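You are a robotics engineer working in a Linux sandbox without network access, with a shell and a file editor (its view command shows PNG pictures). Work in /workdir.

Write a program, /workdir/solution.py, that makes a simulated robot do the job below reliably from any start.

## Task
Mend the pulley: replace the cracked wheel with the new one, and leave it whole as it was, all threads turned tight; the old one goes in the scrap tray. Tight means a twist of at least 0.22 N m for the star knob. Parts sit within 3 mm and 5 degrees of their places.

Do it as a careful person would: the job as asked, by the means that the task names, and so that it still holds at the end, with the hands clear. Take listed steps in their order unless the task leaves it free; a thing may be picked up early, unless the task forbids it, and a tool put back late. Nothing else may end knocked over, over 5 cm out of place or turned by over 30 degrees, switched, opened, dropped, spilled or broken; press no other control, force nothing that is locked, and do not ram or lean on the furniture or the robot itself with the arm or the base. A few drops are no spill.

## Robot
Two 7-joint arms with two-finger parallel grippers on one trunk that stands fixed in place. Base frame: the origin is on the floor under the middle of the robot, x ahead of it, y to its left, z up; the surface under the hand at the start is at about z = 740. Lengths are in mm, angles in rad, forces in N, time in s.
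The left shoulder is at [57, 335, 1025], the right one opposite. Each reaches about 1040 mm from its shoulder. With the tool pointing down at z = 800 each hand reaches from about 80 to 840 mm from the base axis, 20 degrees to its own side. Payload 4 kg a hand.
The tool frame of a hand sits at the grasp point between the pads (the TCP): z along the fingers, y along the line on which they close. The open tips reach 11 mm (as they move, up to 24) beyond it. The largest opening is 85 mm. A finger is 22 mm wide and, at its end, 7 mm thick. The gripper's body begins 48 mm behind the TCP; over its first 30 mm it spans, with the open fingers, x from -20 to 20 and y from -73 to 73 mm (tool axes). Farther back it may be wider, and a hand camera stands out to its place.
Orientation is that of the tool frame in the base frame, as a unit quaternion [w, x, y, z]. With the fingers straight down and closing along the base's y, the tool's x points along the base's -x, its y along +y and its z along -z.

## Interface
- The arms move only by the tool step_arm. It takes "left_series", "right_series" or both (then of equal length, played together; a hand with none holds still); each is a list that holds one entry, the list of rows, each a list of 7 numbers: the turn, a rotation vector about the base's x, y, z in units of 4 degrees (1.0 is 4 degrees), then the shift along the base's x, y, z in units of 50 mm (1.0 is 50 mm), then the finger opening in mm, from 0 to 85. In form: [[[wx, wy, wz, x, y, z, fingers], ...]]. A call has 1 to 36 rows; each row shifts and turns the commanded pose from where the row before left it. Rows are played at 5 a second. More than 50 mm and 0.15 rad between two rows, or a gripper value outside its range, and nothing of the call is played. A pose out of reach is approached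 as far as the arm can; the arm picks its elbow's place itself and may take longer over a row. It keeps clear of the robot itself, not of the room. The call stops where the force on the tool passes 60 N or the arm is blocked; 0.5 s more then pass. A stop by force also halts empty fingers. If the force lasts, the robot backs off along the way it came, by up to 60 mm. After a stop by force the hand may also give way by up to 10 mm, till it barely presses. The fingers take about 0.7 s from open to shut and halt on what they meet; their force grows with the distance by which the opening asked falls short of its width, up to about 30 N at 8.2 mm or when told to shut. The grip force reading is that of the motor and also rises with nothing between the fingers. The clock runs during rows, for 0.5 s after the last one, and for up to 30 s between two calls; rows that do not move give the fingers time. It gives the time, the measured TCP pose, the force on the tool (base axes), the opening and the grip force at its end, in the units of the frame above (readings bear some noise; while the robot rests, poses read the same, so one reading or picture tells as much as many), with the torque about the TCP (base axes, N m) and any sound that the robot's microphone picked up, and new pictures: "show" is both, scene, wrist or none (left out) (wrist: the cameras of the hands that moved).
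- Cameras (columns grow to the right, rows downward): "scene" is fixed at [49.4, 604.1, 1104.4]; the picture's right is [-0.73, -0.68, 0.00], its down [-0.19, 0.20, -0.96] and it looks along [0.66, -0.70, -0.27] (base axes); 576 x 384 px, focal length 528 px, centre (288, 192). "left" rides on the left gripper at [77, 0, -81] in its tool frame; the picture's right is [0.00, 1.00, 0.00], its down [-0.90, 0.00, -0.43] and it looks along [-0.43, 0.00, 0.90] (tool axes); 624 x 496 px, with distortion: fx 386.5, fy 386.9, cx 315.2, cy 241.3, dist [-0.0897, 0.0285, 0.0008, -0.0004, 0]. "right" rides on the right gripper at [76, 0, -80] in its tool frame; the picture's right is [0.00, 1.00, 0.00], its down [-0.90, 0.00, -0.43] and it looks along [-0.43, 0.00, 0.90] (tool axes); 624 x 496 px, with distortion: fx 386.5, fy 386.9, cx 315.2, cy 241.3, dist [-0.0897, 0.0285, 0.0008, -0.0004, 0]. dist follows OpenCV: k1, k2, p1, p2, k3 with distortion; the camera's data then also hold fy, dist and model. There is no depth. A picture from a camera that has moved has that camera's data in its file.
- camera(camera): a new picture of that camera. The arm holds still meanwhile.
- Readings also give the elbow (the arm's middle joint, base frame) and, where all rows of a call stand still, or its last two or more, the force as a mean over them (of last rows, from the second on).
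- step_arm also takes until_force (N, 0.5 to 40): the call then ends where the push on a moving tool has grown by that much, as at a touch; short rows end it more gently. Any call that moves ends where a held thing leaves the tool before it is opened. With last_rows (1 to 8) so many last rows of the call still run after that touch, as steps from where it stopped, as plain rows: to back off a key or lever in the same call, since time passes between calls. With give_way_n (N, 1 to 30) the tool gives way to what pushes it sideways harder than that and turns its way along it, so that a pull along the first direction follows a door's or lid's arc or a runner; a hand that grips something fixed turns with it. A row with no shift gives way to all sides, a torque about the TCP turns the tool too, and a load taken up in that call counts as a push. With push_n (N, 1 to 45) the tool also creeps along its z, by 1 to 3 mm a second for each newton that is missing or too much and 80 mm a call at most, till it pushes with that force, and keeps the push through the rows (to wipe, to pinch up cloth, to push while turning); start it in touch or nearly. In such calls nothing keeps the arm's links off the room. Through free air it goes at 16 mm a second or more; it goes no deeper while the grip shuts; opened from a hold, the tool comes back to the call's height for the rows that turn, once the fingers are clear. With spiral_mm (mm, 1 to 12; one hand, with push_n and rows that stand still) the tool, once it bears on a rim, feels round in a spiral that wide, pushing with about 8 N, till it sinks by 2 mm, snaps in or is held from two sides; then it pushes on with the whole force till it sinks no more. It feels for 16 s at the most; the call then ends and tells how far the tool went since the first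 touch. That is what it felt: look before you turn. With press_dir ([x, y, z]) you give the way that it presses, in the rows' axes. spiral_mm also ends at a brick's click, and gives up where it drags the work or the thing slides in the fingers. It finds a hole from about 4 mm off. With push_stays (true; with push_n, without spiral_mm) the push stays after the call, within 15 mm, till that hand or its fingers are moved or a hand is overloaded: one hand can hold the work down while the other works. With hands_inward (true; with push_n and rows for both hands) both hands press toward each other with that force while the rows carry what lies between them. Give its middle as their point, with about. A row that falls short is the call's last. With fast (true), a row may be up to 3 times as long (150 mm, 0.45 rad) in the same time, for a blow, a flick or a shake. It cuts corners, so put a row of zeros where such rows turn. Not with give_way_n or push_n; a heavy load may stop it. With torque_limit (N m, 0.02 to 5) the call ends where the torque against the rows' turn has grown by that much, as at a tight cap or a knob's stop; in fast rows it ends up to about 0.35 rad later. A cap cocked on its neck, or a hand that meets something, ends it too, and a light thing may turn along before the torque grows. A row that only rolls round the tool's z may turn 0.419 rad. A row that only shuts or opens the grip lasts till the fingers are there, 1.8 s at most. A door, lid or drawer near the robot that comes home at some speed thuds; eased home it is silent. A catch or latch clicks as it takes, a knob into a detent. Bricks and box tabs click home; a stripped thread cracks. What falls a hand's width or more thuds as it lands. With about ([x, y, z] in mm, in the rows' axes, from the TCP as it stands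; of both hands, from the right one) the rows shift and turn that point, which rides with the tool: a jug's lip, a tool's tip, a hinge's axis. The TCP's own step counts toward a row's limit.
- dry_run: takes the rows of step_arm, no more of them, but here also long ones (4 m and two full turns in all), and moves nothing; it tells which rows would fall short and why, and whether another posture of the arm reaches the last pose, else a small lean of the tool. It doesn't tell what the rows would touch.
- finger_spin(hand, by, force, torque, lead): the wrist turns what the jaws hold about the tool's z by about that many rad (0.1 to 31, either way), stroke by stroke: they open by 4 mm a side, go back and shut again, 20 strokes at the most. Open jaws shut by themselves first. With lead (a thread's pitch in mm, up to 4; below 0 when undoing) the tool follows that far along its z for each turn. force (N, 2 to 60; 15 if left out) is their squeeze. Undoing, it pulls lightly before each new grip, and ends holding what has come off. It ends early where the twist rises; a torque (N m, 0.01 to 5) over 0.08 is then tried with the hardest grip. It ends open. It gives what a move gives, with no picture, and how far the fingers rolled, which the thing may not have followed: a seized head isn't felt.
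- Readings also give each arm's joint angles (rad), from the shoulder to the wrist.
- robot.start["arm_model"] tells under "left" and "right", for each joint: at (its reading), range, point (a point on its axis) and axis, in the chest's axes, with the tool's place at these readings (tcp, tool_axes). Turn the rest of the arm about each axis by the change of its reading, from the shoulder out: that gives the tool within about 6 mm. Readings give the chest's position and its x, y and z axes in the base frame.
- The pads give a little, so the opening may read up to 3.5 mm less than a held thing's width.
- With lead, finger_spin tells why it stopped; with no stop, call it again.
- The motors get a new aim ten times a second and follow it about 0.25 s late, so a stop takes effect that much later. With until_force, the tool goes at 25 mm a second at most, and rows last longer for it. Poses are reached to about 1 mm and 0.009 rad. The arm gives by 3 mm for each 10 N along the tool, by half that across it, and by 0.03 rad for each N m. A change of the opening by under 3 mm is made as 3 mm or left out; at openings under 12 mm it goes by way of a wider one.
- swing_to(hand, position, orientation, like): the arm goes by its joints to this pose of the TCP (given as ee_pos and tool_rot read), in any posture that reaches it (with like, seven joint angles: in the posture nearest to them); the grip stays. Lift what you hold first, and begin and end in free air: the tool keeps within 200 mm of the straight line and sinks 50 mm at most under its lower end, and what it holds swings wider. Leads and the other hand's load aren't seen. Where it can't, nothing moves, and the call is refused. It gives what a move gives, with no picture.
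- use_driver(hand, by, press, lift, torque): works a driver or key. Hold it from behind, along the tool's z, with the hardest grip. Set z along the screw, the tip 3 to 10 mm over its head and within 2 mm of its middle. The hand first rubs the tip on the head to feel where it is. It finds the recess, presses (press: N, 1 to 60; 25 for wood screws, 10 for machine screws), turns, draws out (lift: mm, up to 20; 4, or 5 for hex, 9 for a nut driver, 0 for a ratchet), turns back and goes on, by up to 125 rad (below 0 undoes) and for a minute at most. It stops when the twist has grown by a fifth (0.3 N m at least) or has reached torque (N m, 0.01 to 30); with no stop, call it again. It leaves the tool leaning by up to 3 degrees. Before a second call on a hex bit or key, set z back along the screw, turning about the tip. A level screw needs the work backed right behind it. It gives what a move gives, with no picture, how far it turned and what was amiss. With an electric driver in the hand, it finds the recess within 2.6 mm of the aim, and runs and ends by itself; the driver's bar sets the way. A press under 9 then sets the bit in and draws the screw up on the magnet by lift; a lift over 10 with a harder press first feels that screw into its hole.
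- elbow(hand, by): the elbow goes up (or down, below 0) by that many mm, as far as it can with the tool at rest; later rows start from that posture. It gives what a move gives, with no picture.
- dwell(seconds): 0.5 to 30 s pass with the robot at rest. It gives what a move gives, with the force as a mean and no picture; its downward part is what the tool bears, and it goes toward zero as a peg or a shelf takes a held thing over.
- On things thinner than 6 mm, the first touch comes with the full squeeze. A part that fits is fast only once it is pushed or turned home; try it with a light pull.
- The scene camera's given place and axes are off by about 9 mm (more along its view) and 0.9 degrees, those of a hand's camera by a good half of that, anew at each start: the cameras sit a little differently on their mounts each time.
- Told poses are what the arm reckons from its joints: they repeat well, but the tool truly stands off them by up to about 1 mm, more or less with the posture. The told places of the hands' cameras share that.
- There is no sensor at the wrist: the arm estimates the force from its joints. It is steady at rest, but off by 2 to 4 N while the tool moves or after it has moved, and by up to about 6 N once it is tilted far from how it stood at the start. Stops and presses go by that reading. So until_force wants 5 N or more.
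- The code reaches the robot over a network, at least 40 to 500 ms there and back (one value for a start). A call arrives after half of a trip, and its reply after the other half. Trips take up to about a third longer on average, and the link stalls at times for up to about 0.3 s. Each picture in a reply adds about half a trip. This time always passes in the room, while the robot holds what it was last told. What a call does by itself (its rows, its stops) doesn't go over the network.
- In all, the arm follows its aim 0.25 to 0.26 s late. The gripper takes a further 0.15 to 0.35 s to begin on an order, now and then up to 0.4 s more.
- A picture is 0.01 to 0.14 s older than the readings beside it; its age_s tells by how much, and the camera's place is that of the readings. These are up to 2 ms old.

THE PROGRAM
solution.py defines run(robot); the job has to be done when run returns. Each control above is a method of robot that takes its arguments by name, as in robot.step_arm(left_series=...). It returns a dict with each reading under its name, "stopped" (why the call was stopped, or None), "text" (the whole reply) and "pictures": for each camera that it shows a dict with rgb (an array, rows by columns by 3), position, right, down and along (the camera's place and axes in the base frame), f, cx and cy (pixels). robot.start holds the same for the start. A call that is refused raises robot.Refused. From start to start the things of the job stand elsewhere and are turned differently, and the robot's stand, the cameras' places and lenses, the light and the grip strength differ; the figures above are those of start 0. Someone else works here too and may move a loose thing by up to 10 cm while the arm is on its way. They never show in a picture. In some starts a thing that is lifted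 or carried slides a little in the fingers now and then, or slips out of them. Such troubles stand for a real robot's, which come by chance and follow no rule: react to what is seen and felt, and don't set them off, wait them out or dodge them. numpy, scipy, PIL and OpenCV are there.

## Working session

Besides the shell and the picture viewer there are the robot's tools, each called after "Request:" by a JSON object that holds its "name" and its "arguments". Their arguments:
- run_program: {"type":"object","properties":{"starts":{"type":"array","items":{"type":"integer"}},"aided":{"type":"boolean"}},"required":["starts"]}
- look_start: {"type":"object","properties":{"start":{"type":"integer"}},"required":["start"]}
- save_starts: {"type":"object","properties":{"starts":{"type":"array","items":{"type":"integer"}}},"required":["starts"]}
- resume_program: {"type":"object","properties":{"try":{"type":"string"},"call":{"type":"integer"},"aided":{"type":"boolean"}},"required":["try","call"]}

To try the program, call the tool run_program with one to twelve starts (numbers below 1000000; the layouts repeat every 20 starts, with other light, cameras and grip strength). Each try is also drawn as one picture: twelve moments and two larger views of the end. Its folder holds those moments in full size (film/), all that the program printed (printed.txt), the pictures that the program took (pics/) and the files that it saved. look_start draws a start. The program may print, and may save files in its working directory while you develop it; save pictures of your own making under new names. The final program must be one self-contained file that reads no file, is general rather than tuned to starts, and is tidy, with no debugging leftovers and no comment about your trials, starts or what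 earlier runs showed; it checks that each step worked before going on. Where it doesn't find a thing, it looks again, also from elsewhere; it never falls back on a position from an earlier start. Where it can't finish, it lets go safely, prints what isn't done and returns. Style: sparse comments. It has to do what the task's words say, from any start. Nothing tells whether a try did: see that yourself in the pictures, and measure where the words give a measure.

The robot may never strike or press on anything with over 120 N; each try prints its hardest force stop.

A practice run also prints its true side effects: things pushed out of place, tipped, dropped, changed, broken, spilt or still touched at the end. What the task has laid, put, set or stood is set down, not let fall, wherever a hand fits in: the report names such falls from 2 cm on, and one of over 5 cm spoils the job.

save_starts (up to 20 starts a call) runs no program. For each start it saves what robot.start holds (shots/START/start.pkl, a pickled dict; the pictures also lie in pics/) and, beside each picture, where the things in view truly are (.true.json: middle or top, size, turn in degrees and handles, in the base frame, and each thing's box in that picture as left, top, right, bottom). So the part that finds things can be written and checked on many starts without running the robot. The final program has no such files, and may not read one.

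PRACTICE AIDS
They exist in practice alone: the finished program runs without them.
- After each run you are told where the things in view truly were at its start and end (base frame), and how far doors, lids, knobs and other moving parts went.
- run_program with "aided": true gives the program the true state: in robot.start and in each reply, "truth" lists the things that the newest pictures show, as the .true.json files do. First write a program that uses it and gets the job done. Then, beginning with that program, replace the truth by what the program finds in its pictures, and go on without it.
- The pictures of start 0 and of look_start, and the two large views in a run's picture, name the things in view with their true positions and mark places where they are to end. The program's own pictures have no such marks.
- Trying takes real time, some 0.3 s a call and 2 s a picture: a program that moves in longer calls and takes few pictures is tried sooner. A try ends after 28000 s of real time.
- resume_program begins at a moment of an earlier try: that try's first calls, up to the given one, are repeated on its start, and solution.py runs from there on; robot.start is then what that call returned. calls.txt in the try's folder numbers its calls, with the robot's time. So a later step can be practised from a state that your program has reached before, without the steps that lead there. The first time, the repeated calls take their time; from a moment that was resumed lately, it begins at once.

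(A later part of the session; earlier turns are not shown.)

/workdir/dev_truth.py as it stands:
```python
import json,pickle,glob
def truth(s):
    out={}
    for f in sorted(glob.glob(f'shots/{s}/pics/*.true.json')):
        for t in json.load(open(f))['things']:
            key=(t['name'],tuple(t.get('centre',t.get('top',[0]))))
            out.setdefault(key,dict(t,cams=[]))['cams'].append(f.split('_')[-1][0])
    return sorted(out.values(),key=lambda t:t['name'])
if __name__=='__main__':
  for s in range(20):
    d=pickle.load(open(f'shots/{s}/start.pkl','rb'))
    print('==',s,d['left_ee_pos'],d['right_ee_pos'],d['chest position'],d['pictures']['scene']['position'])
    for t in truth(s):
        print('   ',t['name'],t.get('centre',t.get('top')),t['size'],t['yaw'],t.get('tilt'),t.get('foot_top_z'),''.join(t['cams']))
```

```bash
cd /workdir && cat src/e_bench.py src/f_plan.py
```

```text
# ---------------------------------------------------------------- what lies where

STUD_TOP = TABLE + 79
THREAD = 9.0
SEEN = 0.38
LEANS = {'knob': (0, 180, 47, 90), 'hanger': (0, 106, 15, 130, 150, 40, 75), 'spacer': (0, 90, 25),
         'ring': (0, 90, 25), 'wheel': (0, 20, 40, 65, 180, 160), 'plate': (0, 15, 35, 55), 'tray': (0,)}
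LEDGES = (4, 29, 40, 54, 67, 77)
# Where parts wait, before the pulley and toward their own end of it, so that none is carried over another.
PARKING = {'plate': (105, 0), 'hanger': (178, 0), 'knob': (75, 180), 'spacer': (145, 150), 'ring': (10, 172)}


class Chart:
    """A map of the table."""
    LOW, HIGH = np.array([150, -700]), np.array([1150, 850])

    def __init__(self, cell, value):
        self.cell = cell
        self.values = np.full(((self.HIGH - self.LOW) // cell).astype(int), value, np.float32)

    def cells(self, points):
        cells = np.round((points[..., :2] - self.LOW) / self.cell)
        return np.clip(cells, 0, np.array(self.values.shape) - 1).astype(np.int32)

    def points(self):
        xy = np.moveaxis(np.indices(self.values.shape), 0, -1) * self.cell + self.LOW
        return np.dstack([xy, np.full(self.values.shape, TABLE)])

    def __call__(self, points):
        cells = self.cells(np.asarray(points))
        return self.values[cells[..., 0], cells[..., 1]]


class Bench:
    """The parts, and the bare table between them. The frame's x points to the stud of the cracked wheel."""

    def __init__(self):
        self.nest = Part('nest', 'nest', 'dark')
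        self.frame = Part('frame', 'frame', 'red')
        self.old = Part('cracked wheel', 'wheel', 'pale', (STUD, 8))
        self.new = Part('new wheel', 'wheel', 'dark', (STUD, 8))
        self.sound = Part('sound wheel', 'wheel', 'dark', (-STUD, 8))
        self.rings = [Part('thrust ring', 'ring', 'yellow', (x, 40)) for x in (STUD, -STUD)]
        self.plate = Part('side plate', 'plate', 'red', (0, 50))
        self.spacers = [Part('spacer', 'spacer', 'pale', (x, 54)) for x in (STUD, -STUD)]
        self.hanger = Part('hanger', 'hanger', 'pale', (0, 63))
        self.knobs = [Part('star knob', 'knob', 'dark', (x, 67)) for x in (STUD, -STUD)]
        self.tray = Part('scrap tray', 'tray', 'yellow')
        whole = [self.frame, self.old, self.sound, *self.rings, self.plate, *self.spacers, self.hanger, *self.knobs]
        for part in whole:
            part.mounted = True
        self.parts = whole + [self.nest, self.new, self.tray]
        self.room, self.ground = Chart(5, 100), Chart(5, 0)

    @property
    def scene(self):
        return [part for part in self.parts if not part.lost]

    @property
    def pulley(self):
        return [part for part in self.scene if part.mounted]

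    def place_pulley(self, frame):
        for part in self.parts:
            if part.mounted or part is self.nest:
                part.pose, part.lost = frame @ part.seat, False

    def seat(self, part):
        return self.frame.pose @ part.seat

    def entry(self, part):
        """Where the part comes to rest when it is put on: a knob on top of its thread, anything else in its seat."""
        return shifted(self.seat(part), UP * THREAD * (part.kind == 'knob'))

    def hulls(self, without=None):
        return [(apply(part.pose, slab.hull()), slab.solid)
                for part in self.scene if part is not without for slab in part.slabs]

    def relief(self, margin, without=None, cell=1):
        """The height of whatever is known to stand on the table, grown sideways by the margin."""
        chart = Chart(cell, TABLE)
        for points, solid in sorted(self.hulls(without), key=lambda pair: pair[0][:, 2].max()):
            outline, top = cv2.convexHull(chart.cells(points)[:, ::-1].copy()), points[:, 2].max()
            cv2.polylines(chart.values, [outline], True, top, max(1, round(2 * margin / cell)))
            if solid:
                cv2.fillConvexPoly(chart.values, outline, top)
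        return chart

    def clearance(self, shots):
        """How far each place is from anything that is neither bare table nor a thing of the job."""
        points, seen, marked = self.room.points(), False, False
        for shot in shots:
            colour = cv2.GaussianBlur(shot.colour, (0, 0), 1.2) + 0.02
            green = colour[..., 1]
            rough = cv2.morphologyEx(np.log(green), cv2.MORPH_GRADIENT, np.ones((5, 5))) > 0.13
            odd = rough | (green < 0.55) | (np.abs(colour / green[..., None] - 1).max(-1) > 0.12)
            pixels = shot.project(points)
            inside = sample(shot.window * shot.past([hull for hull, _ in self.hulls()], 8), pixels) > 0.99
            seen, marked = seen | inside, marked | inside & (sample(odd.astype(np.float32), pixels) > 0.5)
        known = self.relief(25, cell=self.room.cell).values > TABLE
        return ndimage.distance_transform_edt(seen & ~marked | known) * self.room.cell

    def map_table(self, shots):
        """Map the free room, and where a stray part could lie: on open table, or close to the things of the job."""
        self.room.values = self.clearance(shots)
        table = ndimage.distance_transform_edt(self.room.values < 25) * self.room.cell < 30
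        self.ground.values = ndimage.binary_fill_holes(table | (self.relief(45, cell=self.room.cell).values > TABLE))

    def could_lie(self, part, points):
        """Small grey parts are not looked for on print, which can pass for them."""
        return self.ground(points) if part.kind in ('knob', 'spacer', 'hanger') else True

    def is_free(self, points, relief):
        return relief(points).max() <= TABLE and self.room(points).min() > 8

    def spots(self, part, attitude):
        """Free places for the part in that attitude, the handiest first."""
        points = self.room.points()
        gap = Chart(self.room.cell, 0)
        gap.values = ndimage.distance_transform_edt(self.relief(0, part, gap.cell).values <= TABLE) * gap.cell
        spine = np.linspace(-1, 1, 7)[:, None] * attitude[:3, 0] * (0 if part.round else part.length - part.width)
        spare = np.min([np.minimum(self.room(points + step) - 8, gap(points + step)) for step in spine], axis=0)
        spare -= part.width
        cost = apart(points, part.berth) + 2 * np.maximum(points[..., 0] - self.frame.at[0], 0)
        cost += np.where(spare < 14, np.inf, 4 * np.maximum(28 - spare, 0))
        for _ in range(12):
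            best = np.unravel_index(np.argmin(cost), cost.shape)
            if np.isfinite(cost[best]):
                yield shifted(attitude, points[best] * (1, 1, 0))
            cost[apart(points, points[best]) < 55] = np.inf

    def allot_berths(self):
        """Choose where each part is to wait, the long ones first."""
        self.old.berth = self.new.berth = self.frame.at + (-40, 220, 0)
        for part in (self.plate, self.hanger, *self.knobs, *self.spacers, self.rings[0]):
            ahead, aside = PARKING[part.kind]
            part.berth = self.frame.at + (-ahead, aside * np.sign(part.at[1] - self.frame.at[1]), 0)
            part.pose = next(self.spots(part, as_it_lies(part)), part.pose)
            part.berth = part.at
        self.place_pulley(self.frame.pose)

    def forbid(self, place):
        self.room.values = np.minimum(self.room.values, apart(self.room.points(), place))

    def measure(self, part, shots):
        """Fit the part to the pictures from about where it is; tell how well it fits."""
        scene, start, tries = self.scene, part.pose, []
        for roll in part.rolls:
            part.pose = start @ pose(rotation=about_z(roll))
            refine([part], shots, scene, (5, 5, 0.3, 0, 0, 5), (14, 9, 6))
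            rough = part.pose
            if part is not self.tray:
                refine([part], shots, scene, (3, 3, 3, 5, 5, 5), (6, 4, 3))
                if part.height < 10 and tilt(part.pose) > 90:
                    part.pose = part.pose @ pose(UP * part.height, turn((np.pi, 0, 0)))
                if tilt(part.pose) > (1.8 if part.length > 40 else 110 / part.length):
                    tries.append((support(part, shots, scene) - 0.08, part.pose))
            for frame in (rough, part.pose):
                if tilt(frame) < 12:
                    part.pose = pose(apply(frame, UP * part.height) - UP * part.height, about_z(heading(frame[:, 0])))
                    refine([part], shots, scene, (3, 3, 2, 0, 0, 3), (7, 5, 3))
                    tries.append((support(part, shots, scene), part.pose))
        part.pose = max(tries, key=first)[1]
        return support(part, shots, scene)

    def plausible(self, part):
        """Whether the part rests on something, is inside nothing, and is not where it was looked for in vain."""
        points, core, others = part.points, apply(part.pose, part.core), [p for p in self.scene if p is not part]
        height = points[:, 2].min() - TABLE
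        gaps = [min(other.distance(points).min(), part.distance(other.points).min()) for other in others]
        return (height > -5 and min([height] + gaps) < 5
                and not any((other.distance(core) < -1).mean() > 0.2 for other in others)
                and not any(np.linalg.norm(part.middle - decoy) < 5 for decoy in part.decoys))

    def guesses(self, part, survey, lean):
        if part.pose is None:
            return survey.candidates(part, attitudes(part, lean), 8, self.scene)
        found = survey.candidates(part, attitudes(part, lean), 16, self.scene, self.could_lie(part, survey.grid))
        below = self.relief(part.length, cell=5)(survey.grid) - TABLE
        for ledge in LEDGES if part is not self.tray and (part.round or not lean) else []:
            found += survey.candidates(part, attitudes(part, lean, TABLE + ledge), 4, self.scene, below > ledge - 3)
        return found + ([] if lean else [part.pose, self.seat(part), self.entry(part)])

    def spot(self, part, shots, centre, radius):
        """Search the pictures for the part; once it has been seen, in any attitude and also on other things."""
        before, part.lost = part.pose, True
        scene, survey = self.scene, Survey(shots, part.tint, centre, radius, max(1.5, radius / 170))
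        taken, fine = {shot: outlines(shot, scene) for shot in shots}, [(SEEN - 0.05, before)]

        def evidence():
            in_seat = apart(part.at, self.seat(part)[:, 3]) < 3
            return support(part, shots, scene, None if in_seat else taken), part.pose

        for lean in [0] if before is None else LEANS[part.kind]:
            part.pose, rough = before, []
            for part.pose in self.guesses(part, survey, lean):
                refine([part], shots, scene, (4, 4, 2, 0, 0, 8), (8, 5))
                rough.append(evidence())
            for _, part.pose in sorted(rough, key=first, reverse=True)[:5]:
                self.measure(part, shots)
                if self.plausible(part) and self.could_lie(part, part.middle):
                    fine.append(evidence())
            if max(fine, key=first)[0] > 0.55:
                break
        part.pose = max(fine, key=first)[1]
        part.lost = part.pose is before
        if not part.lost and not part.round and part.pose[:3, 0] @ self.frame.pose[:3, 0] < 0:
            part.pose = part.pose @ pose(rotation=about_z(180))
        return not part.lost

    def audit(self, shots):
        """Count as lost the loose parts that should show in the pictures and do not; tell whether there are any."""
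        known = self.scene
        for part in known:
            if not part.mounted and part is not self.nest:
                before, others = part.pose, [other for other in self.scene if other is not part]
                views = [shot for shot in shots if np.linalg.norm(shot.camera[:3, 3] - part.at) < 330
                         and shot.shows(apply(before, part.core), others).mean() > 0.7]
                refine([part], views, self.scene, (2, 2, 0, 0, 0, 2), (6, 4, 3))
                part.pose, part.lost = before, bool(views) and support(part, views, self.scene) < 0.25
        return self.scene != known

    def measure_pulley(self, shots):
        firm = [part for part in self.pulley if part.kind != 'knob']
        before = self.frame.pose
        refine(firm, shots, self.scene, (3, 3, 1, 0, 0, 2), (10, 6, 4, 3))
        for part in self.pulley:
            if part not in firm:
                part.pose = self.frame.pose @ inverse(before) @ part.pose
        return max(support(part, shots, self.scene) for part in firm)

    def sight_pulley(self, shot, guesses):
        """How well the whole pulley fits one picture, and its pose there, from guesses at the side plate's pose."""
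        tries = [(0, None)]
        for guess in guesses:
            self.place_pulley(guess @ inverse(self.plate.seat))
            bulk = [self.plate, self.nest, self.old, self.sound, self.hanger]
            refine(bulk, [shot], self.scene, (8, 8, 10, 0.5, 0.5, 3), (16, 11, 7, 4))
            tries.append((np.mean([support(part, [shot], self.scene) for part in bulk[:2]]), self.nest.pose))
        return max(tries, key=first)

    def calibrate(self, mount, shots):
        """Find the error of a camera's told pose, and the pulley's place, from views of the whole pulley."""
        plate, start, sightings = self.plate, self.frame.pose, []
        turns = [resting(plate, 0, heading(start[:, 0]) + spin, plate.at[2] + rise)
                 for spin, rise in product((-3, 0, 3), (-15, 0, 15))]
        spread, mount[:] = np.array([6, 6, 12, 0.7, 0.7, 0.7, 15, 15, 4]), 0
        marks = apply(plate.seat, plate.core / 2)
        for shot in shots:
            fit, frame = self.sight_pulley(shot, Survey([shot], 'red', start[:, 3], 150, 2).candidates(plate, turns, 4))
            if fit > 0:
                sightings.append((shot, fit, shot.project(apply(frame, marks))))

        def arrange(numbers):
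            mount[:] = numbers[:6]
            self.place_pulley(start @ nudge((*numbers[6:8], 0, 0, 0, numbers[8])))

        def misses(numbers):
            arrange(numbers)
            errors = [(shot.project(apply(self.frame.pose, marks)) - seen) * fit ** 3 for shot, fit, seen in sightings]
            return np.r_[numbers / spread, 30 * numbers[3:6], np.ravel(errors)]

        rough = least_squares(misses, np.zeros(9), loss='soft_l1', x_scale=spread).x
        firm = [part for part in self.pulley if part.kind != 'knob']
        adjust(firm, shots, self.scene, lambda numbers: arrange(rough + numbers), spread, (12, 9, 6, 6, 4, 4, 3, 3))
        if min(support(plate, [shot], self.scene) for shot in shots) < SEEN:
            arrange(np.zeros(9))
            return False
        refine([self.nest], shots, self.scene, (1, 1, 0, 0, 0, 1))
        return True


# ---------------------------------------------------------------- choosing grips

# Height of the grip on the part, its width, how far the fingertips pass it, and its turns about the part's axis.
ANY, ACROSS, ALONG = range(0, 360, 15), (0, 180), (90, 270)
GRIPS = {'knob': [(17, 34.5, 8.6, ANY)],
         'wheel': [(27, 29.5, 4.5, ANY)],
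         'ring': [(4.5, 25, 2.9, ANY)],
         'spacer': [(4.5, 23.5, 2.9, ANY)],
         'plate': [(8, 14, 2.6, ACROSS), (8, 44, 2.6, ALONG)],
         'hanger': [(23, 8, 14, ACROSS), (20, 40, 4, ALONG)]}
WORKSPACE = 560.0
Grip = namedtuple('Grip', 'cost arm width tool')
Plan = namedtuple('Plan', 'arm width opening start end goal final')


def span(points, half_width, depth):
    """Where jaws that reach to that depth close on the points: both sides, and how far the touches are offset."""
    held = points[(np.abs(points[:, 0]) < half_width) & (points[:, 2] < depth)]
    low, high = held[:, 1].min(), held[:, 1].max()
    a, b = held[held[:, 1] < low + 0.7, ::2], held[held[:, 1] > high - 0.7, ::2]
    return low, high, apart(a[:, None], b).min()


class Planner:
    """Finds an arm and a grip that can take a part from where it lies to a goal."""

    def __init__(self, bench, arms, part, play=PLAY):
        self.bench, self.arms, self.part, self.play = bench, arms, part, play
        self.relief = bench.relief(play / 7, part)
        self.starts = {}

    def effort(self, arm, tool):
        stretch = arm.stretch(shifted(tool, UP * max(20, STUD_TOP + 45 - tool[2, 3])))
        lean, wound, aside = lean_of(tool), arm.wound(tool), wrist_of(tool)[1] - self.bench.frame.at[1]
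        if not LEAST_STRETCH < stretch < FULL_STRETCH or arm.hemmed_in(tool):
            return np.inf
        if lean > 58 or abs(wound) > WRIST_TURN - max(lean - 25, 0) or abs(aside) > WORKSPACE:
            return np.inf
        crowded = max(0, 40 - self.bench.room(apply(tool, (105, 0, -80)))) / 8 + 6 * max(tool[0, 0] - 0.2, 0)
        return lean + max(stretch - 690, 400 - stretch, 0) / 8 + crowded + abs(wound) / 100

    def gap(self, tool, width, play):
        """How far the hand, shut and open, stays above everything else."""
        points = apply(tool, np.vstack([hand_points(round(width)), hand_points(round(width + play))]))
        return (points[:, 2] - self.relief(points)).min()

    def rated(self, arm, width, tool, cost):
        failures = sum(mismatch(tool, failed) < 25 for failed in self.part.failed_grips)
        cost += self.effort(arm, tool) + abs(arm.wound(tool) - arm.wound(arm.tool)) / 90
        return Grip(cost + 2.5 * self.arms.index(arm) + 25 * failures, arm, width, tool)

    @cached_property
    def grips(self):
        part, options = self.part, []
        upright = tilt(part.pose) < 3
        for arm, (rank, (height, width, depth, spins)) in product(self.arms, enumerate(GRIPS[part.kind])):
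            zero = heading(part.pose[:3, :3].T @ (-arm.tool[:3, 0] if upright else UP)) if part.round else 0
            for spin, pitch in product(spins, range(-30, 31, 3) if upright else range(-180, 180, 6)):
                grip = pose(UP * height, about_z(zero + spin) @ DOWN @ turn((0, np.radians(pitch), 0)))
                tool = part.pose @ grip @ pose(UP * (depth - tip_reach(width)))
                if abs(tool[2, 1]) < 0.6 and tool[2, 2] < -0.5:
                    options.append(self.rated(arm, width, tool, abs(pitch) / 2 + 100 * abs(tool[2, 1]) + 40 * rank))
        return [option for option in options if np.isfinite(option.cost)]

    @cached_property
    def rough_grips(self):
        """Grips from above across whatever sticks up, good only for getting the part out into the open."""
        part, options = self.part, []
        for arm, along, wound in product(self.arms, [0] if part.round else range(-45, 46, 15), range(-120, 121, 10)):
            tool = arm.stance(part.middle + along * part.pose[:3, 0], wound)
            skin = apply(inverse(tool) @ part.pose, np.vstack([slab.hull(7) for slab in part.slabs]))
            top = skin[np.abs(skin[:, 0]) < 11, 2].min(initial=np.inf)
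            for depth in (4, 7, 11, 16, 22, 28) if np.isfinite(top) else ():
                low, high, offset = span(skin, 11, top + depth)
                if high - low < 65 and np.ptp(span(skin, 13, top + depth + 2)[:2]) < high - low + 1:
                    grip = tool @ pose((0, (low + high) / 2, top + depth + 1 - tip_reach(high - low)))
                    options.append(self.rated(arm, high - low, grip, 80 * offset / (high - low) + abs(along) - depth))
        return [option for option in options if np.isfinite(option.cost)]

    def cleared(self, grip):
        """The hand's pose for the grip, raised a little if the fingertips need it; None if there is no room."""
        gap, fingers = self.gap(grip.tool, grip.width, self.play), hand_points(round(grip.width + 7))
        too_low = self.part.points[:, 2].min() + 1 - apply(grip.tool, fingers)[:, 2].min()
        for rise in np.arange(0, 2.1 + np.clip(too_low, 0, 11 * np.sin(np.radians(lean_of(grip.tool))))):
            raised = shifted(grip.tool, UP * rise)
            if gap + rise > 0.7 and self.part.distance(apply(raised, fingers)).min() > 1:
                return raised
        return None

    def usable(self, grips):
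        for grip in grips:
            if id(grip) not in self.starts:
                self.starts[id(grip)] = self.cleared(grip)
            if self.starts[id(grip)] is not None:
                yield grip.arm, grip.width, self.starts[id(grip)]

    def ending(self, arm, width, start, goal, slack=0.0):
        """The easiest pose of the hand that brings the part, gripped at start, to the goal."""
        grip, ends = inverse(self.part.pose) @ start, []
        if self.part.round and tilt(goal) < max(3, tilt(self.part.pose) - 1):
            goal = goal @ pose(rotation=about_z(-heading(grip[:, 1])))
        flips = (0, 180) if tilt(goal) > 3 else (0,)
        for spin, flip in product(ANY if self.part.round or slack > 5 else (0,), flips):
            turned = pose(goal[:3, 3], about_z(spin) @ goal[:3, :3] @ about_z(flip))
            end = turned @ grip
            ends.append((self.effort(arm, end) + abs(arm.wound(end) - arm.wound(start)) / 90, end, turned))
        for cost, end, turned in sorted(ends, key=first):
            if np.isfinite(cost):
                rise = max(0, 0.3 - self.gap(end, width, PLAY))
                if rise <= slack and (slack < 5 or self.bench.is_free(apply(turned, self.part.hull), self.relief)):
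                    return shifted(end, UP * rise), shifted(turned, UP * rise)
        return None

    def first_plan(self, grips, goal, final, slack):
        for arm, width, start in islice(self.usable(grips), 40):
            ending = self.ending(arm, width, start, goal, slack)
            if ending:
                return Plan(arm, width, width + self.play, start, *ending, final)
        return None

    def plan(self, goal, final, slack=0.0):
        over, ranked = hand_pose((*goal[:2, 3], STUD_TOP + 45), 0), []
        stretch = {arm: np.inf if arm.hemmed_in(over) else arm.stretch(over) for arm in self.arms}
        for grip in self.grips:
            lean = abs(lean_of(inverse(self.part.pose) @ grip.tool) - tilt(goal))
            if lean < (13 if final else 56) and stretch[grip.arm] < FULL_STRETCH + 5 * lean:
                ranked.append((grip.cost + lean ** 2 / 40 + max(stretch[grip.arm] - 690, 0) / 8, grip))
        return self.first_plan([grip for _, grip in sorted(ranked, key=first)], goal, final, slack)

    def asides(self):
        """Plans that set the part on a free place, as nearly upright as one grip can bring it."""
        part, now = self.part, tilt(self.part.pose)
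        leans = [0] + [lean for lean in (20, 47, 65, 90, 105) if lean < now - 20]
        for slack, lean, spin in product((3, 10), leans, [0] if part.round else [0, 90]):
            attitude = resting(part, lean, heading(self.bench.frame.pose[:, 0]) + spin)
            for spot in islice(self.bench.spots(part, attitude), 4 if now > 20 else None):
                yield self.plan(spot, False, slack)

    def rescues(self):
        """Plans that set the part on another free place, leaning as it does."""
        for spot in self.bench.spots(self.part, as_it_lies(self.part)):
            if apart(spot[:, 3], self.part.at) > 25:
                yield self.first_plan(sorted(self.rough_grips, key=first), spot, False, 10)
```

```bash
cd /workdir && cat src/g_job.py
```

```text
# ---------------------------------------------------------------- the job

CLEAR = 45.0
PITCH = 1.5
STROKE = 280.0


class Job:
    def __init__(self, robot):
        self.robot, self.bench = robot, Bench()
        self.arms = [Arm(robot, 'left'), Arm(robot, 'right')]

    # -- getting about

    def bend(self, arm, start, end):
        """A corner on the way.

        Knobs, which roll far, pass over the pulley's ends and not toward the table's edge; the new wheel goes round
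        the other stud; far places are reached from the front.
        """
        bench, (near, far), low = self.bench, sorted((start, end), key=first), min(start[2], end[2])
        if arm.load in bench.knobs and (apart([start, end], bench.seat(arm.load)[:, 3]) < 30).sum() == 1:
            point = apply(bench.frame.pose, (2.6 * arm.load.seat[0, 3], 0, 120))
            excess = max(arm.stretch(hand_pose(point, 0)) + 5 - FULL_STRETCH, 0)
            return np.r_[(point - excess * unit(point - arm.shoulder))[:2], low]
        if arm.load is bench.new and (start[1] > bench.sound.at[1]) != (end[1] > bench.sound.at[1]):
            return np.array([bench.sound.at[0] - 130, bench.sound.at[1], low])
        if not bench.frame.lost and far[0] > max(near[0], bench.frame.at[0]) + 30:
            return np.array([max(near[0], bench.frame.at[0]), far[1], far[2]])
        return end

    def travel(self, arm, goal):
        """Bring the hand to the goal, over everything on the way."""
        arm.tuck()
        path = arm.path(goal, self.bend(arm, arm.aim[:3, 3], goal[:3, 3]), 20 if arm.load else 30)
        body = hand_points(round(arm.width))
        if arm.load:
            body = np.vstack([body, apply(arm.held, np.vstack([arm.load.hull, arm.load.hull * (0.5, 0.5, 1),
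                                                               arm.load.hull * (1, 0, 1)]))])
        else:
            body = np.vstack([body, hand_points(round(arm.opening))])
        relief, needed = self.bench.relief(10, arm.load, 2), []
        for frame in path:
            points = apply(frame, body)
            needed.append(frame[2, 3] + (np.maximum(relief(points) + 9, TABLE + CLEAR) - points[:, 2]).max())
        places = np.array([frame[:3, 3] for frame in path])
        heights = np.maximum((needed - apart(places[:, None], places)).max(1), places[:, 2])
        path = [shifted(frame, UP * (z - frame[2, 3])) for frame, z in zip(path, heights)] + [goal]
        while len(path) > 8 and max(map(lean_of, path)) > 15:
            arm.glide(path[:6], 36)
            arm.tuck()
            del path[:6]
        arm.follow(path, 36)

    def retire(self, arm):
        self.travel(arm, arm.stance(arm.home, 0))

    def use(self, arm):
        """Make it the working arm, with the other out of its way."""
        if arm is not self.arms[0]:
            self.retire(self.arms[0])
            self.arms.reverse()
        return arm

    def nearest_arm(self, point):
        tool = hand_pose((point[0], point[1], TABLE), 0)
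        return self.use(min(self.arms, key=lambda arm: (arm.hemmed_in(tool), max(apart(arm.shoulder, point), 670))))

    def view(self, arm, position, wound):
        if not arm.load:
            arm.opening = 85
        self.travel(arm, arm.stance(position, np.clip(wound, -WRIST_TURN, WRIST_TURN)))
        return arm.look()

    def close_views(self, arm, point, wound):
        """Two pictures of a point: from straight above, and from where the hand will come down on it."""
        over = np.array([point[0], point[1], max(point[2] + 45, TABLE + 75)])
        forward = arm.stance(over, wound)[:3, 0] * (1, 1, 0)
        return [self.view(arm, over - forward * back, wound) for back in (50, 0)]

    # -- finding things

    def find_pulley(self):
        bench, plate = self.bench, self.bench.plate
        for x, y in ((600, 90), (700, 60), (480, 90), (620, 300), (600, -160), (760, 220)):
            arm = self.nearest_arm((x, y))
            shot = self.view(arm, (x, y, TABLE + 320), -WRIST_TURN * arm.sign)
            turns = attitudes(plate, 0, TABLE + plate.seat[2, 3])
            fit, frame = bench.sight_pulley(shot, Survey([shot], 'red', (x, y), 380, 3).candidates(plate, turns, 8))
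            if fit > SEEN and abs(frame[2, 3] - TABLE) < 35:
                return bench.place_pulley(pose((*frame[:2, 3], TABLE), about_z(heading(frame[:, 0]))))
        raise Trouble('the pulley was not found')

    def find_cracked_side(self, shots):
        """The cracked wheel is the bleached one."""
        bench, light = self.bench, []
        for wheel in (bench.old, bench.sound):
            face = apply(wheel.pose, 40 * circle(60) + 21.5 * UP)
            seen = [sample(shot.colour, shot.project(face))[shot.shows(face, bench.scene)] for shot in shots]
            light.append(np.median(np.vstack(seen)))
        if max(light) < 1.3 * min(light):
            raise Trouble('neither wheel stands out as the cracked one')
        if light[0] < light[1]:
            bench.place_pulley(bench.frame.pose @ pose(rotation=about_z(180)))

    def look_around(self):
        bench, overview = self.bench, [arm.first_shot for arm in self.arms]
        for arm in self.arms:
            arm.untangle()
        self.retire(self.arms[1])
        self.find_pulley()
        for arm in list(self.arms):
            self.use(arm)
            for height in (155, 180, 165):
                over = bench.frame.at + UP * height
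                shots = [self.view(arm, over, wound * arm.sign) for wound in (-145, -50, 50, 145)]
                if bench.calibrate(arm.mount, shots):
                    break
            else:
                raise Trouble(f'the {arm.side} camera could not make out the pulley')
            self.find_cracked_side(shots)
            for x, y in ((-150, 100), (-150, 280), (0, 280)):
                overview.append(self.view(arm, bench.frame.at + (x, y * arm.sign, 310), WRIST_TURN * arm.sign))
        for part in (bench.tray, bench.new):
            if not bench.spot(part, overview, bench.frame.at, 520):
                self.sweep(part)
        bench.map_table(overview)
        bench.allot_berths()
        return True

    def sweep(self, part):
        """Look for the part all over the table."""
        for side in (1, -1):
            for x, y in ((-120, 120), (40, 200), (40, 380), (-120, 380)):
                centre = self.bench.frame.at + (x, y * side, 0)
                centre[1] = max(centre[1], -360)
                arm = self.nearest_arm(centre)
                shots = [self.view(arm, centre + UP * 310, wound * arm.sign) for wound in (-100, 20, 140)]
                if self.bench.spot(part, shots, centre, 300):
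                    return
        raise Defeat(f'the {part.name} was not found')

    def look_about(self, place):
        """Four pictures around a place."""
        centre = np.array([min(place[0], self.bench.frame.at[0]), place[1], TABLE + 190])
        arm = self.nearest_arm(centre)
        way = -1 if arm.wound(arm.tool) < 0 else 1
        return [self.view(arm, centre, wound * way) for wound in (135, 45, -45, -135)]

    def take_stock(self):
        """Find whatever has dropped or was moved: the large parts first, as they may cover small ones."""
        bench = self.bench
        for part in sorted(bench.parts, key=lambda part: -part.size) * 2:
            if part.lost:
                shots = self.look_about(part.at)
                search = partial(bench.spot, part, shots, part.at, 240)
                if not (search() or bench.audit(shots) and search()):
                    self.sweep(part)
                bench.audit(shots)
                part.mounted = self.on_stud(part)
                if part is not bench.tray and part.at[0] < bench.frame.at[0] + 60:
                    arm = self.nearest_arm(part.at)
                    self.inspect(arm, part, arm.wound(arm.tool))

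    def inspect(self, arm, part, wound):
        """Measure the part from near by."""
        bench = self.bench
        shots = self.close_views(arm, (*part.middle[:2], part.points[:, 2].max()), wound)
        part.mounted = False
        if apart(part.at, bench.frame.at) < STUD + 15:
            bench.measure_pulley(shots)
        self.confirm(part, shots)
        part.mounted = self.on_stud(part)
        bench.audit(shots)

    def confirm(self, part, shots):
        """Fit the part to the pictures; it counts as lost if it is not there."""
        bench, before, middle = self.bench, part.pose, part.middle
        if bench.measure(part, shots) < 1.25 * SEEN or not bench.plausible(part):
            part.pose = before
            if not bench.spot(part, shots, middle, 30 + part.size) or support(part, shots, bench.scene) < SEEN:
                part.pose, part.lost = before, True
                part.decoys.append(middle)
                raise Trouble(f'the {part.name} is not where it was')
        part.decoys.clear()

    def inspect_pulley(self, arm, tool):
        if self.bench.measure_pulley(self.close_views(arm, (*tool[:2, 3], STUD_TOP), arm.wound(tool))) < SEEN:
            raise Trouble('the pulley is not where it was')

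    def inspect_load(self, arm):
        """Measure how the part sits in the fingers."""
        part, shots = arm.load, [arm.look()]
        scene, tries = [part], []
        for slide in (0, 4):
            part.pose = shifted(arm.tool @ arm.held, -UP * slide)
            refine([part], shots, scene, (2, 1, 2, 0, 5, 1), (14, 9, 6, 4, 3), arm.tool[:3, :3])
            tries.append((support(part, shots, scene) - slide / 200, part.pose))
        fit, found = max(tries, key=lambda pair: pair[0])
        if fit > SEEN:
            arm.held = inverse(arm.tool) @ found
        part.pose = arm.tool @ arm.held
        return fit > SEEN

    # -- telling where a part has got to

    def above_seat(self, part):
        return part.at[2] - self.bench.seat(part)[2, 3]

    def on_stud(self, part):
        error = inverse(self.bench.seat(part)) @ part.pose
        aligned = part.round or abs(error[1, 0]) < 0.05
        return aligned and apart(error[:, 3], (0, 0)) < 2.5 and tilt(error) < 4 and -2.5 < error[2, 3] < 80

    def seated(self, part):
        return self.on_stud(part) and part.at[2] < self.bench.entry(part)[2, 3] + 2.6

    def laid_aside(self, part):
        return apart(part.at, part.berth) < 30 and tilt(part.pose) < 3 and abs(part.at[2] - TABLE) < 3

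    def scrapped(self, part):
        points = apply(inverse(self.bench.tray.pose), part.points)
        return (np.abs(points[:, :2]) < self.bench.tray.slabs[0].half).all() and points[:, 2].min() < 20

    # -- moving parts

    def grip(self, arm, tool, width, opening):
        arm.opening = opening
        self.travel(arm, shifted(tool, UP * max(24, TABLE + CLEAR + 24 - tool[2, 3])))
        if arm.feel(tool) > 2:
            raise Trouble('something is in the way of the fingers')
        arm.fingers(0)
        if not 0.6 * width - 1 < arm.width < width + 4:
            raise Trouble('the fingers did not close on the part')

    def pick(self, part, plan):
        arm = plan.arm
        part.failed_grips.append(plan.start)
        self.grip(arm, plan.start, plan.width, plan.opening)
        arm.load, arm.held, arm.held_width = part, inverse(arm.tool) @ part.pose, arm.width
        rise = STUD_TOP + 9 - part.at[2] if part.mounted else 12
        part.mounted = False
        if arm.feel(shifted(arm.aim, UP * rise), force=14) > 3:
            arm.feel(plan.start)
            arm.let_go()
            raise Trouble(f'the {part.name} is stuck')
        part.failed_grips.clear()

    def hover(self, arm, goal, rise):
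        """Bring the held part above its goal, making up for any slide in the fingers; give the hand's last pose."""
        end = goal @ inverse(arm.held)
        for _ in range(3):
            if arm.off(shifted(end, UP * rise)) > 12:
                self.travel(arm, shifted(end, UP * rise))
            self.inspect_load(arm)
            end = goal @ inverse(arm.held)
            slid = arm.off(shifted(end, UP * rise))
            arm.follow([shifted(end, UP * rise)], 8)
            if slid < 4:
                break
        return end

    def lay_down(self, arm, goal):
        end = goal @ inverse(arm.held)
        self.travel(arm, shifted(end, UP * CLEAR))
        if arm.feel(shifted(end, UP * 14), 3) > 2 or arm.feel(shifted(self.hover(arm, goal, 14), -UP * 6), 3) > 11:
            self.bench.forbid(goal[:3, 3])
            raise Trouble('the place is not free')
        arm.load.berth = goal[:3, 3]
        arm.let_go()

    def thread_on(self, arm, goal):
        """Lower the held part over the studs, feeling for its holes where it catches."""
        for _ in range(3):
            end = self.hover(arm, goal, STUD_TOP + 9 - goal[2, 3])
            for _ in range(4):
                below = shifted(arm.aim, UP * (end[2, 3] - 4 - arm.aim[2, 3]))
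                if arm.feel(below, 3) < 5.8:
                    return arm.let_go()
                caught = arm.tool[2, 3]
                arm.play([still(0)] * 2, push_n=9, spiral_mm=3, press_dir=[0, 0, -1])
                if arm.tool[2, 3] > caught - 1.5:
                    break
            arm.feel(shifted(arm.aim, UP * (STUD_TOP + 9 - arm.load.at[2])), force=14)
        raise Trouble(f'the {arm.load.name} does not go on')

    def withdraw(self):
        """Get the working hand empty and clear."""
        arm = self.arms[0]
        if arm.load:
            self.unload(arm)
        elif arm.opening == 0 and arm.width > 3:
            arm.let_go()
        arm.untangle()
        wound = np.clip(arm.wound(arm.tool), -WRIST_TURN, WRIST_TURN)
        self.travel(arm, arm.stance((*arm.tool[:2, 3], max(arm.tool[2, 3], TABLE + 150)), wound))

    def unload(self, arm):
        part = arm.load
        planner = Planner(self.bench, [arm], part)
        for attitude in (resting(part, 0, heading(self.bench.frame.pose[:, 0])), as_it_lies(part)):
            for spot in self.bench.spots(part, attitude):
                ending = planner.ending(arm, arm.width, arm.tool, spot, 10)
                if ending:
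                    return self.lay_down(arm, ending[1])
        raise Trouble(f'there is no free place for the {part.name}')

    def bring(self, part, arrived, target=None):
        """Move the part to its seat, to the tray or, with no target, aside; tell whether it is seen to be there."""
        bench = self.bench
        if arrived(part):
            return True
        plan = self.plan(part, target)
        arm = self.use(plan.arm)
        if plan.final and target is bench.frame:
            self.inspect_pulley(arm, plan.end)
        self.inspect(arm, part, arm.wound(plan.start))
        plan = self.plan(part, target)
        if plan.arm is arm and not arrived(part) and bench.scene == bench.parts:
            self.pick(part, plan)
            if not plan.final:
                self.lay_down(arm, plan.goal)
            elif target is bench.frame:
                self.thread_on(arm, plan.goal)
            else:
                self.travel(arm, shifted(plan.end, UP * CLEAR))
                self.confirm(target, [arm.look()])
                self.lay_down(arm, pose(target.at + UP * 4, plan.goal[:3, :3]))
            self.inspect(arm, part, arm.wound(arm.tool))
        return arrived(part)

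    def plan(self, part, target):
        planners = [Planner(self.bench, self.arms, part, play) for play in (PLAY, PLAY / 2)]
        plans = [planner.asides() for planner in planners] + [planner.rescues() for planner in planners]
        if target:
            goal = shifted(target.pose, UP * 4) if target is self.bench.tray else self.bench.entry(part)
            plans.insert(0, (planner.plan(goal, True, 1) for planner in planners))
        for plan in chain(*plans):
            if plan:
                return plan
        part.lost = True
        raise Trouble(f'no hand can get at the {part.name}')

    def check_scrap(self):
        bench, arm = self.bench, self.nearest_arm(self.bench.tray.at)
        if self.scrapped(bench.old):
            shots = [self.view(arm, bench.tray.at + (-20, 0, 190), arm.wound(arm.tool))]
            self.confirm(bench.tray, shots)
            self.confirm(bench.old, shots)
        return self.bring(bench.old, self.scrapped, bench.tray)

    # -- the star knobs

    def take_knob(self, knob, wound):
        arm = self.nearest_arm(knob.at)
        self.inspect(arm, knob, wound)
        if not knob.mounted:
            raise Trouble('the star knob is off its stud')
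        height, width, depth, _ = GRIPS['knob'][0]
        place = knob.at + UP * (height - depth + tip_reach(width))
        self.grip(arm, hand_pose(place, arm.easy_yaw(place) + wound), width, width + PLAY)
        return arm

    def spin(self, knob, way, strokes):
        """Turn the knob up (way 1) or down (-1) its thread; tell whether it went tight."""
        arm = self.take_knob(knob, -way * STROKE / 2)
        for stroke in range(strokes):
            if stroke:
                if arm.play([still(48)] + arm.roll_rows(-way * STROKE, 48) + [still(0)]) or arm.width < 30:
                    raise Trouble('the fingers lost the star knob')
            height = arm.aim[2, 3]
            rows = arm.roll_rows(way * STROKE, 0, way * PITCH * STROKE / 360)
            stopped = arm.play(rows, **({'torque_limit': 0.45} if way < 0 else {}))
            above = np.clip(self.above_seat(knob) + arm.aim[2, 3] - height, 0, THREAD)
            knob.pose = shifted(knob.pose, UP * (above - self.above_seat(knob)))
            if stopped:
                break
        arm.let_go()
        return bool(stopped)

    def undo_knob(self, knob):
        """Unscrew the knob; the last strokes are counted from the height that it is seen at."""
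        for goal in (THREAD - 3, THREAD + 1.2):
            if not knob.mounted:
                break
            self.spin(knob, 1, max(1, int(np.ceil((goal - self.above_seat(knob)) / (PITCH * STROKE / 360)))))
            self.inspect(self.arms[0], knob, STROKE / 2)
            if knob.mounted and self.above_seat(knob) < min(goal, THREAD) - 2.2:
                return False
        return True

    def wring(self, knob):
        """Twist the seated knob in small steps; give the twist that it took."""
        arm = self.take_knob(knob, 60)
        loaded, slack = [], []
        arm.let_go()
        for _ in range(5):
            arm.play(arm.roll_rows(-4, arm.opening))
            slack.append(arm.twist)
        arm.fingers(0)
        for _ in range(12):
            arm.play(arm.roll_rows(-4, 0))
            loaded.append(arm.twist - np.mean(slack))
            if len(loaded) > 2 and np.mean(loaded[-3:]) > 0.55:
                break
        arm.let_go()
        return np.mean(loaded[len(loaded) // 2:])

    def put_on_knob(self, knob):
        return (self.bring(knob, self.seated, self.bench.frame) and self.spin(knob, -1, 5)
                and self.wring(knob) > 0.3 and self.above_seat(knob) < 2)

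    # -- all of it

    def persist(self, attempt, *arguments):
        """Repeat the attempt until it reports that it is done."""
        troubled = False
        for _ in range(16):
            try:
                if troubled:
                    self.withdraw()
                if attempt != self.look_around:
                    if troubled and self.bench.scene == self.bench.parts:
                        self.bench.audit(self.look_about(self.arms[0].tool[:3, 3]))
                    self.take_stock()
                troubled = False
                if attempt(*arguments):
                    return
            except (Trouble, ValueError) as trouble:
                print(f'Trying again: {trouble}.')
                troubled = True
        raise Defeat('too many attempts failed')

    def finish(self):
        """Leave the hands empty and clear."""
        arm = self.arms[0]
        for tries_left in (3, 2, 1, 0):
            try:
                if arm.load and tries_left < 2:
                    arm.feel(shifted(arm.aim, UP * (TABLE - arm.load.points[:, 2].min())))
                    arm.let_go()
                self.withdraw()
                return self.retire(arm)
            except Trouble as trouble:
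                print(f'The hand is not clear yet: {trouble}.')

    def steps(self):
        bench = self.bench
        stack = [bench.hanger, *bench.spacers[::-1], bench.plate, bench.rings[0]]
        yield 'find the things', self.look_around
        for knob in bench.knobs:
            yield 'undo a star knob', self.undo_knob, knob
            yield 'take off that knob', self.bring, knob, self.laid_aside
        for part in stack:
            yield f'take off the {part.name}', self.bring, part, self.laid_aside
        yield 'put the cracked wheel in the scrap tray', self.bring, bench.old, self.scrapped, bench.tray
        for part in [bench.new] + stack[::-1]:
            yield f'put on the {part.name}', self.bring, part, self.seated, bench.frame
        for knob in bench.knobs[::-1]:
            yield 'put on and tighten a star knob', self.put_on_knob, knob
        yield 'check the scrap tray', self.check_scrap


def run(robot):
    job = Job(robot)
    steps = list(job.steps())
    try:
        while steps:
            job.persist(*steps[0][1:])
            steps.pop(0)
    except Defeat as defeat:
        print(f'Stopped: {defeat}. Not done: ' + '; '.join(step[0] for step in steps) + '.')
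    job.finish()
```

```bash
cd /workdir && cat dev_mock.py | head -80; cat dev_log.py | head -80; cat dev_sub.py
```

```text
exec(open('dev_v.py').read())
from dev_truth import truth
class Mock:
    class Refused(Exception): pass
    def __init__(s,n):
        s.start=pickle.load(open(f'shots/{n}/start.pkl','rb')); s.t=0; s.calls=0; s.worst=0; s.n=n; s.wound=0
    def elbow(s,hand,by):
        a=[a for a in s.job.arms if a.side==hand][0]; return s.step_arm(**{hand+'_series':[[still(min(a.width,85))]]})
    def step_arm(s,**k):
        side='left' if 'left_series' in k else 'right'; arm=[a for a in s.job.arms if a.side==side][0]
        T=arm.tool.copy(); w=arm.width; stopped=None; s.calls+=1; s.t+=.7
        wound=-arm.sign*np.degrees(arm.joints[6])
        for r in np.array(k[side+'_series'][0]):
            assert 0<=r[6]<=85 and np.linalg.norm(r[3:6])<=1 and np.radians(4*np.linalg.norm(r[:3]))<=(0.15 if np.linalg.norm(r[3:5])>0 else .419),r
            N=pose(T[:3,3]+50*r[3:6],turn(np.radians(4*r[:3]))@T[:3,:3]); s.t+=.2
            if arm.load and 'until_force' in k and r[5]<0:
                P_=N@arm.held; low=apply(P_,arm.load.hull)[:,2].min(); b=s.job.bench
                floor=b.seat(arm.load)[2,3]+9*(arm.load.kind=='knob') if apart(P_[:,3],b.seat(arm.load)[:,3])<2 else 744 if apart(P_[:,3],b.tray.at)<20 else 740
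                if low<floor: T=shifted(N,UP*(floor-low)); stopped='line'; break
            T=N; s.worst=max(s.worst,arm.stretch(T)); x=arm.wound(T); wound=x+360*round((wound-x)/360)
            if s.calls>3: s.wound=max(s.wound,abs(wound))
            w=r[6] if r[6]>0 else s.want
        if 'torque_limit' in k and s.job.above_seat(s.knob)<.01: stopped='torque'
        x,y,z,q=Rotation.from_matrix(T[:3,:3]).as_quat()
        return {side+'_ee_pos':T[:3,3],side+'_tool_rot':[q,x,y,z],side+'_gripper_width':w,side+'_wrist_torque':[0,0,.6*(r[6]==0)],side+'_joint angles':[0]*6+[-arm.sign*np.radians(wound)],side+'_elbow':arm.shoulder+(150,0,380),'stopped':stopped}
def make(n,verbose=False):
    T=truth(n); c=[t['centre'] for t in T if t['name']=='side plate'][0]; w=[t['centre'] for t in T if t['name']=='wheel' and t['centre'][2]<760][0]
    m=Mock(n); j=m.job=Job(m); b=j.bench
    shots=[start_shot(n,s,np.zeros(6)) for s in ('left','right')]
    b.place_pulley(pose((c[0],c[1],740),about_z(-90))); b.new.pose=pose((w[0],w[1],740)); b.tray.pose=pose((c[0]-5,c[1]-290,740)); b.new.lost=b.tray.lost=False
    pts=b.room.points(); free=(pts[...,0]>c[0]-253)&(pts[...,0]<c[0]+60)&(apart(pts,(c[0]-85,c[1]+400))>40)&(np.abs(pts[...,1]-c[1])<450)
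    b.room.values=ndimage.distance_transform_edt(free)*5
    b.allot_berths(); Arm.look=lambda s:None; b.measure=lambda p,s:1; b.audit=lambda s:0; b.plausible=lambda p:True; b.measure_pulley=lambda s:1; j.inspect_load=lambda a:True; j.look_around=lambda:j.retire(j.arms[1]) or True
    g=j.grip
    def grip(arm,tool,width,o): m.want=width; g(arm,tool,width,o)
    j.grip=grip; tk=j.take_knob
    def take(k,w): m.knob=k; return tk(k,w)
    j.take_knob=take; pk=j.pick
    def pick(part,p):
        if verbose: print(f'{part.name:14s}{p.arm.side:6s}',np.round(p.start[:3,3]-[c[0],c[1],0]),'w%.0f l%.0f'%(p.arm.wound(p.start),lean_of(p.start)),'->',np.round(p.end[:3,3]-[c[0],c[1],0]),'w%.0f l%.0f'%(p.arm.wound(p.end),lean_of(p.end)),'tilt %.0f>%.0f'%(tilt(part.pose),tilt(p.goal)),p.final,'t%.0f'%m.t)
        m.seq+=p.arm.side[0]+('%.0f'%lean_of(p.start) if lean_of(p.start)>1 else ''); pk(part,p)
    j.pick=pick; m.seq=''
    return m,j
if __name__=='__main__':
  for n in map(int,sys.argv[2:]):
    m,j=make(n,sys.argv[1]=='v'); t=time.time()
    try:
        for name,*f in j.steps(): j.persist(*f)
    except Defeat as e: print('FAIL',e)
    print(n,m.seq,'sim %.0f calls %d stretch %.1f wound %.0f cpu %.0f'%(m.t,m.calls,m.worst,m.wound,time.time()-t))


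# ======================= development only
import sys, time, pickle, traceback
np.set_printoptions(precision=2, suppress=True, linewidth=250)
DEV = dict(t0=time.time(), n=0, call=0, depth=0, truth={}, job=None, t=0, quiet=0)
def _fmt(v):
    if isinstance(v, Part): return f'<{v.name}{"" if not v.seat[0,3] else "A" if v.seat[0,3]>0 else "B"}>'
    if isinstance(v, Arm): return v.side
    if isinstance(v, Plan): return f'plan({v.arm.side} {_fmt(v.start)} w{v.arm.wound(v.start):.0f} -> {_fmt(v.end)} w{v.arm.wound(v.end):.0f} {v.final})'
    if isinstance(v, np.ndarray) and v.shape == (4, 4):
        return f'[{v[0,3]:.1f} {v[1,3]:.1f} {v[2,3]:.1f} h{heading(v[:,0]):.1f} t{tilt(v):.1f}]'
    if isinstance(v, Shot): return f'#{getattr(v,"n","s")}'
    if isinstance(v, (list, tuple)): return '(' + ','.join(_fmt(x) for x in v) + ')'
    if isinstance(v, float): return f'{v:.2f}'
    if callable(v): return v.__name__
    return str(v)
def _say(*a): print(f'{DEV["call"]:4d} {DEV["t"]:6.1f} ' + ' ' * DEV['depth'] + ' '.join(map(str, a)))
_NAMES = {'new wheel': 'wheel', 'sound wheel': 'wheel', 'frame': 'pulley frame'}
def _true(part):
    ts = DEV['truth'].get(_NAMES.get(part.name, part.name))
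    if not ts or part.pose is None: return ''
    mid = apply(part.pose, UP * {'knob': 12, 'frame': 39.5, 'hanger': 21}.get(part.kind, part.height / 2))
    t = min(ts, key=lambda t: np.linalg.norm(mid - t['centre']))
    return f'TRUE {t["centre"]} h{t["yaw"]} t{t["tilt"]} err {np.round(mid - t["centre"], 1)}'
def _wrap(cls, name, enter=False, show=None):
    f = getattr(cls, name)
    def g(self, *a, **k):
        head = f'{name}({", ".join(_fmt(x) for x in a)})'
        if enter: _say(head, f'rt {time.time()-DEV["t0"]:.0f} cpu {time.process_time():.0f}')
        DEV['depth'] += 1
        try: r = f(self, *a, **k)
        finally: DEV['depth'] -= 1
        if not enter or r is not None or show: _say(head if not enter else name, '=', _fmt(r), show(self, *a) if show else '')
        return r
    g.__name__ = name
    setattr(cls, name, g)
_pp = lambda self, part, *a: _fmt(part.pose) + ' ' + _true(part)
for _n in 'bring undo_knob check_scrap put_on_knob look_about sweep withdraw spin wring thread_on lay_down pick'.split(): _wrap(Job, _n, True)
_wrap(Job, 'plan'); _wrap(Bench, 'spot', True, _pp); _wrap(Bench, 'measure', show=_pp)
_wrap(Job, 'find_pulley', show=lambda s: _pp(s, s.bench.frame))
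_wrap(Bench, 'measure_pulley', show=lambda s, *a: _pp(s, s.frame))
_wrap(Bench, 'calibrate', show=lambda s, m, *a: str(m) + _pp(s, s.frame))
_wrap(Job, 'inspect_load', show=lambda s, arm: f'held {arm.held[:3,3]} ax {np.degrees(arm.held[:2,2])} ' + _pp(s, arm.load))
_wrap(Arm, 'feel', show=lambda s, *a: _fmt(s.tool))
_audit = Bench.audit
def _audit2(self, shots):
    before = self.scene; r = _audit(self, shots)
    for p in before:
        if p.lost: _say('AUDIT lost', _fmt(p), _fmt(shots), _pp(self, p))
    return r
Bench.audit = _audit2
_look = Arm.look
def _look2(self):
    shot = _look(self); shot.n = DEV['n']; DEV['n'] += 1
    pic = dict(DEV['pic'][self.side]); png = cv2.imencode('.png', np.asarray(pic.pop('rgb')))[1]
    parts = [(p.name, p.kind, p.tint, p.pose, p.mounted, p.lost) for p in DEV['job'].bench.parts]
    pickle.dump(dict(pic=pic, png=png, p=self.tool[:3, 3], R=self.tool[:3, :3], width=self.width, mount=self.mount.copy(), side=self.side,
                     parts=parts, truth=sum(DEV['truth'].values(), []), load=self.load and DEV['job'].bench.parts.index(self.load)), open(f's{shot.n:03d}.pkl', 'wb'))
    return shot
Arm.look = _look2
_init = Job.__init__
def _init2(self, robot): DEV['job'] = self; _init(self, robot)
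Job.__init__ = _init2
class _Robot:
    def __init__(s, robot): s.r = robot; s.start = robot.start; s.Refused = robot.Refused; s.raw = open('raw.txt', 'w', buffering=1)
    def __getattr__(s, name):
        def f(**k):
            if 'hook' in DEV: 
                r = DEV['hook'](s.r, name, k)
            else: r = getattr(s.r, name)(**k)
            DEV['call'] += 1; DEV['t'] = r.get('time', DEV['t'])
            if r.get('pictures'): DEV['pic'] = r['pictures']
            t = r.get('truth')
            if t:
                DEV['truth'] = {}
                for x in (t['things'] if isinstance(t, dict) else t):
                    if 'centre' in x: DEV['truth'].setdefault(x['name'], []).append(x)
            if name == 'elbow': _say('TUCK', k['hand'], r[k['hand'] + '_elbow'], r['stopped'] or '')
            if name == 'step_arm':
def sub(f,a,b,n=1):
    s=open('/workdir/src/'+f).read(); assert s.count(a)>=1,(f,a); open('/workdir/src/'+f,'w').write(s.replace(a,b) if n==0 else s.replace(a,b,n))
def between(f,a,b,new):
    s=open('/workdir/src/'+f).read(); i=s.index(a); j=s.index(b,i) if b else len(s); open('/workdir/src/'+f,'w').write(s[:i]+new+s[j:])
```

```bash
cd /workdir && (timeout 560 python3 dev_mock.py q 0 1 2 4 7 > /tmp/m1.txt 2>&1 & timeout 560 python3 dev_mock.py q 11 12 15 16 17 > /tmp/m2.txt 2>&1; wait); cat /tmp/m1.txt /tmp/m2.txt | cut -c1-220 | head -60
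```

```text
0 lllllllrllllllll sim 806 calls 395 stretch 721.7 wound 141 cpu 6
1 lllllll3r9ll3llllll sim 819 calls 399 stretch 733.1 wound 150 cpu 6
2 lllllllrllllllll sim 806 calls 394 stretch 704.0 wound 142 cpu 6
4 llllllrrllllllll sim 810 calls 395 stretch 705.2 wound 141 cpu 6
7 llllllrrlrrrrrrr sim 804 calls 394 stretch 723.6 wound 142 cpu 6
11 lllllll3r9l17ll3llllll sim 850 calls 414 stretch 733.0 wound 150 cpu 8
12 rlllllrrlrrrlllr sim 831 calls 399 stretch 721.7 wound 141 cpu 6
15 rlrlrrrrl9rrrlrlr sim 861 calls 403 stretch 729.2 wound 153 cpu 6
16 lllllllrllllllll sim 813 calls 394 stretch 687.9 wound 144 cpu 6
17 rlllrlrrl3rlrlllr sim 858 calls 403 stretch 726.7 wound 149 cpu 6
```

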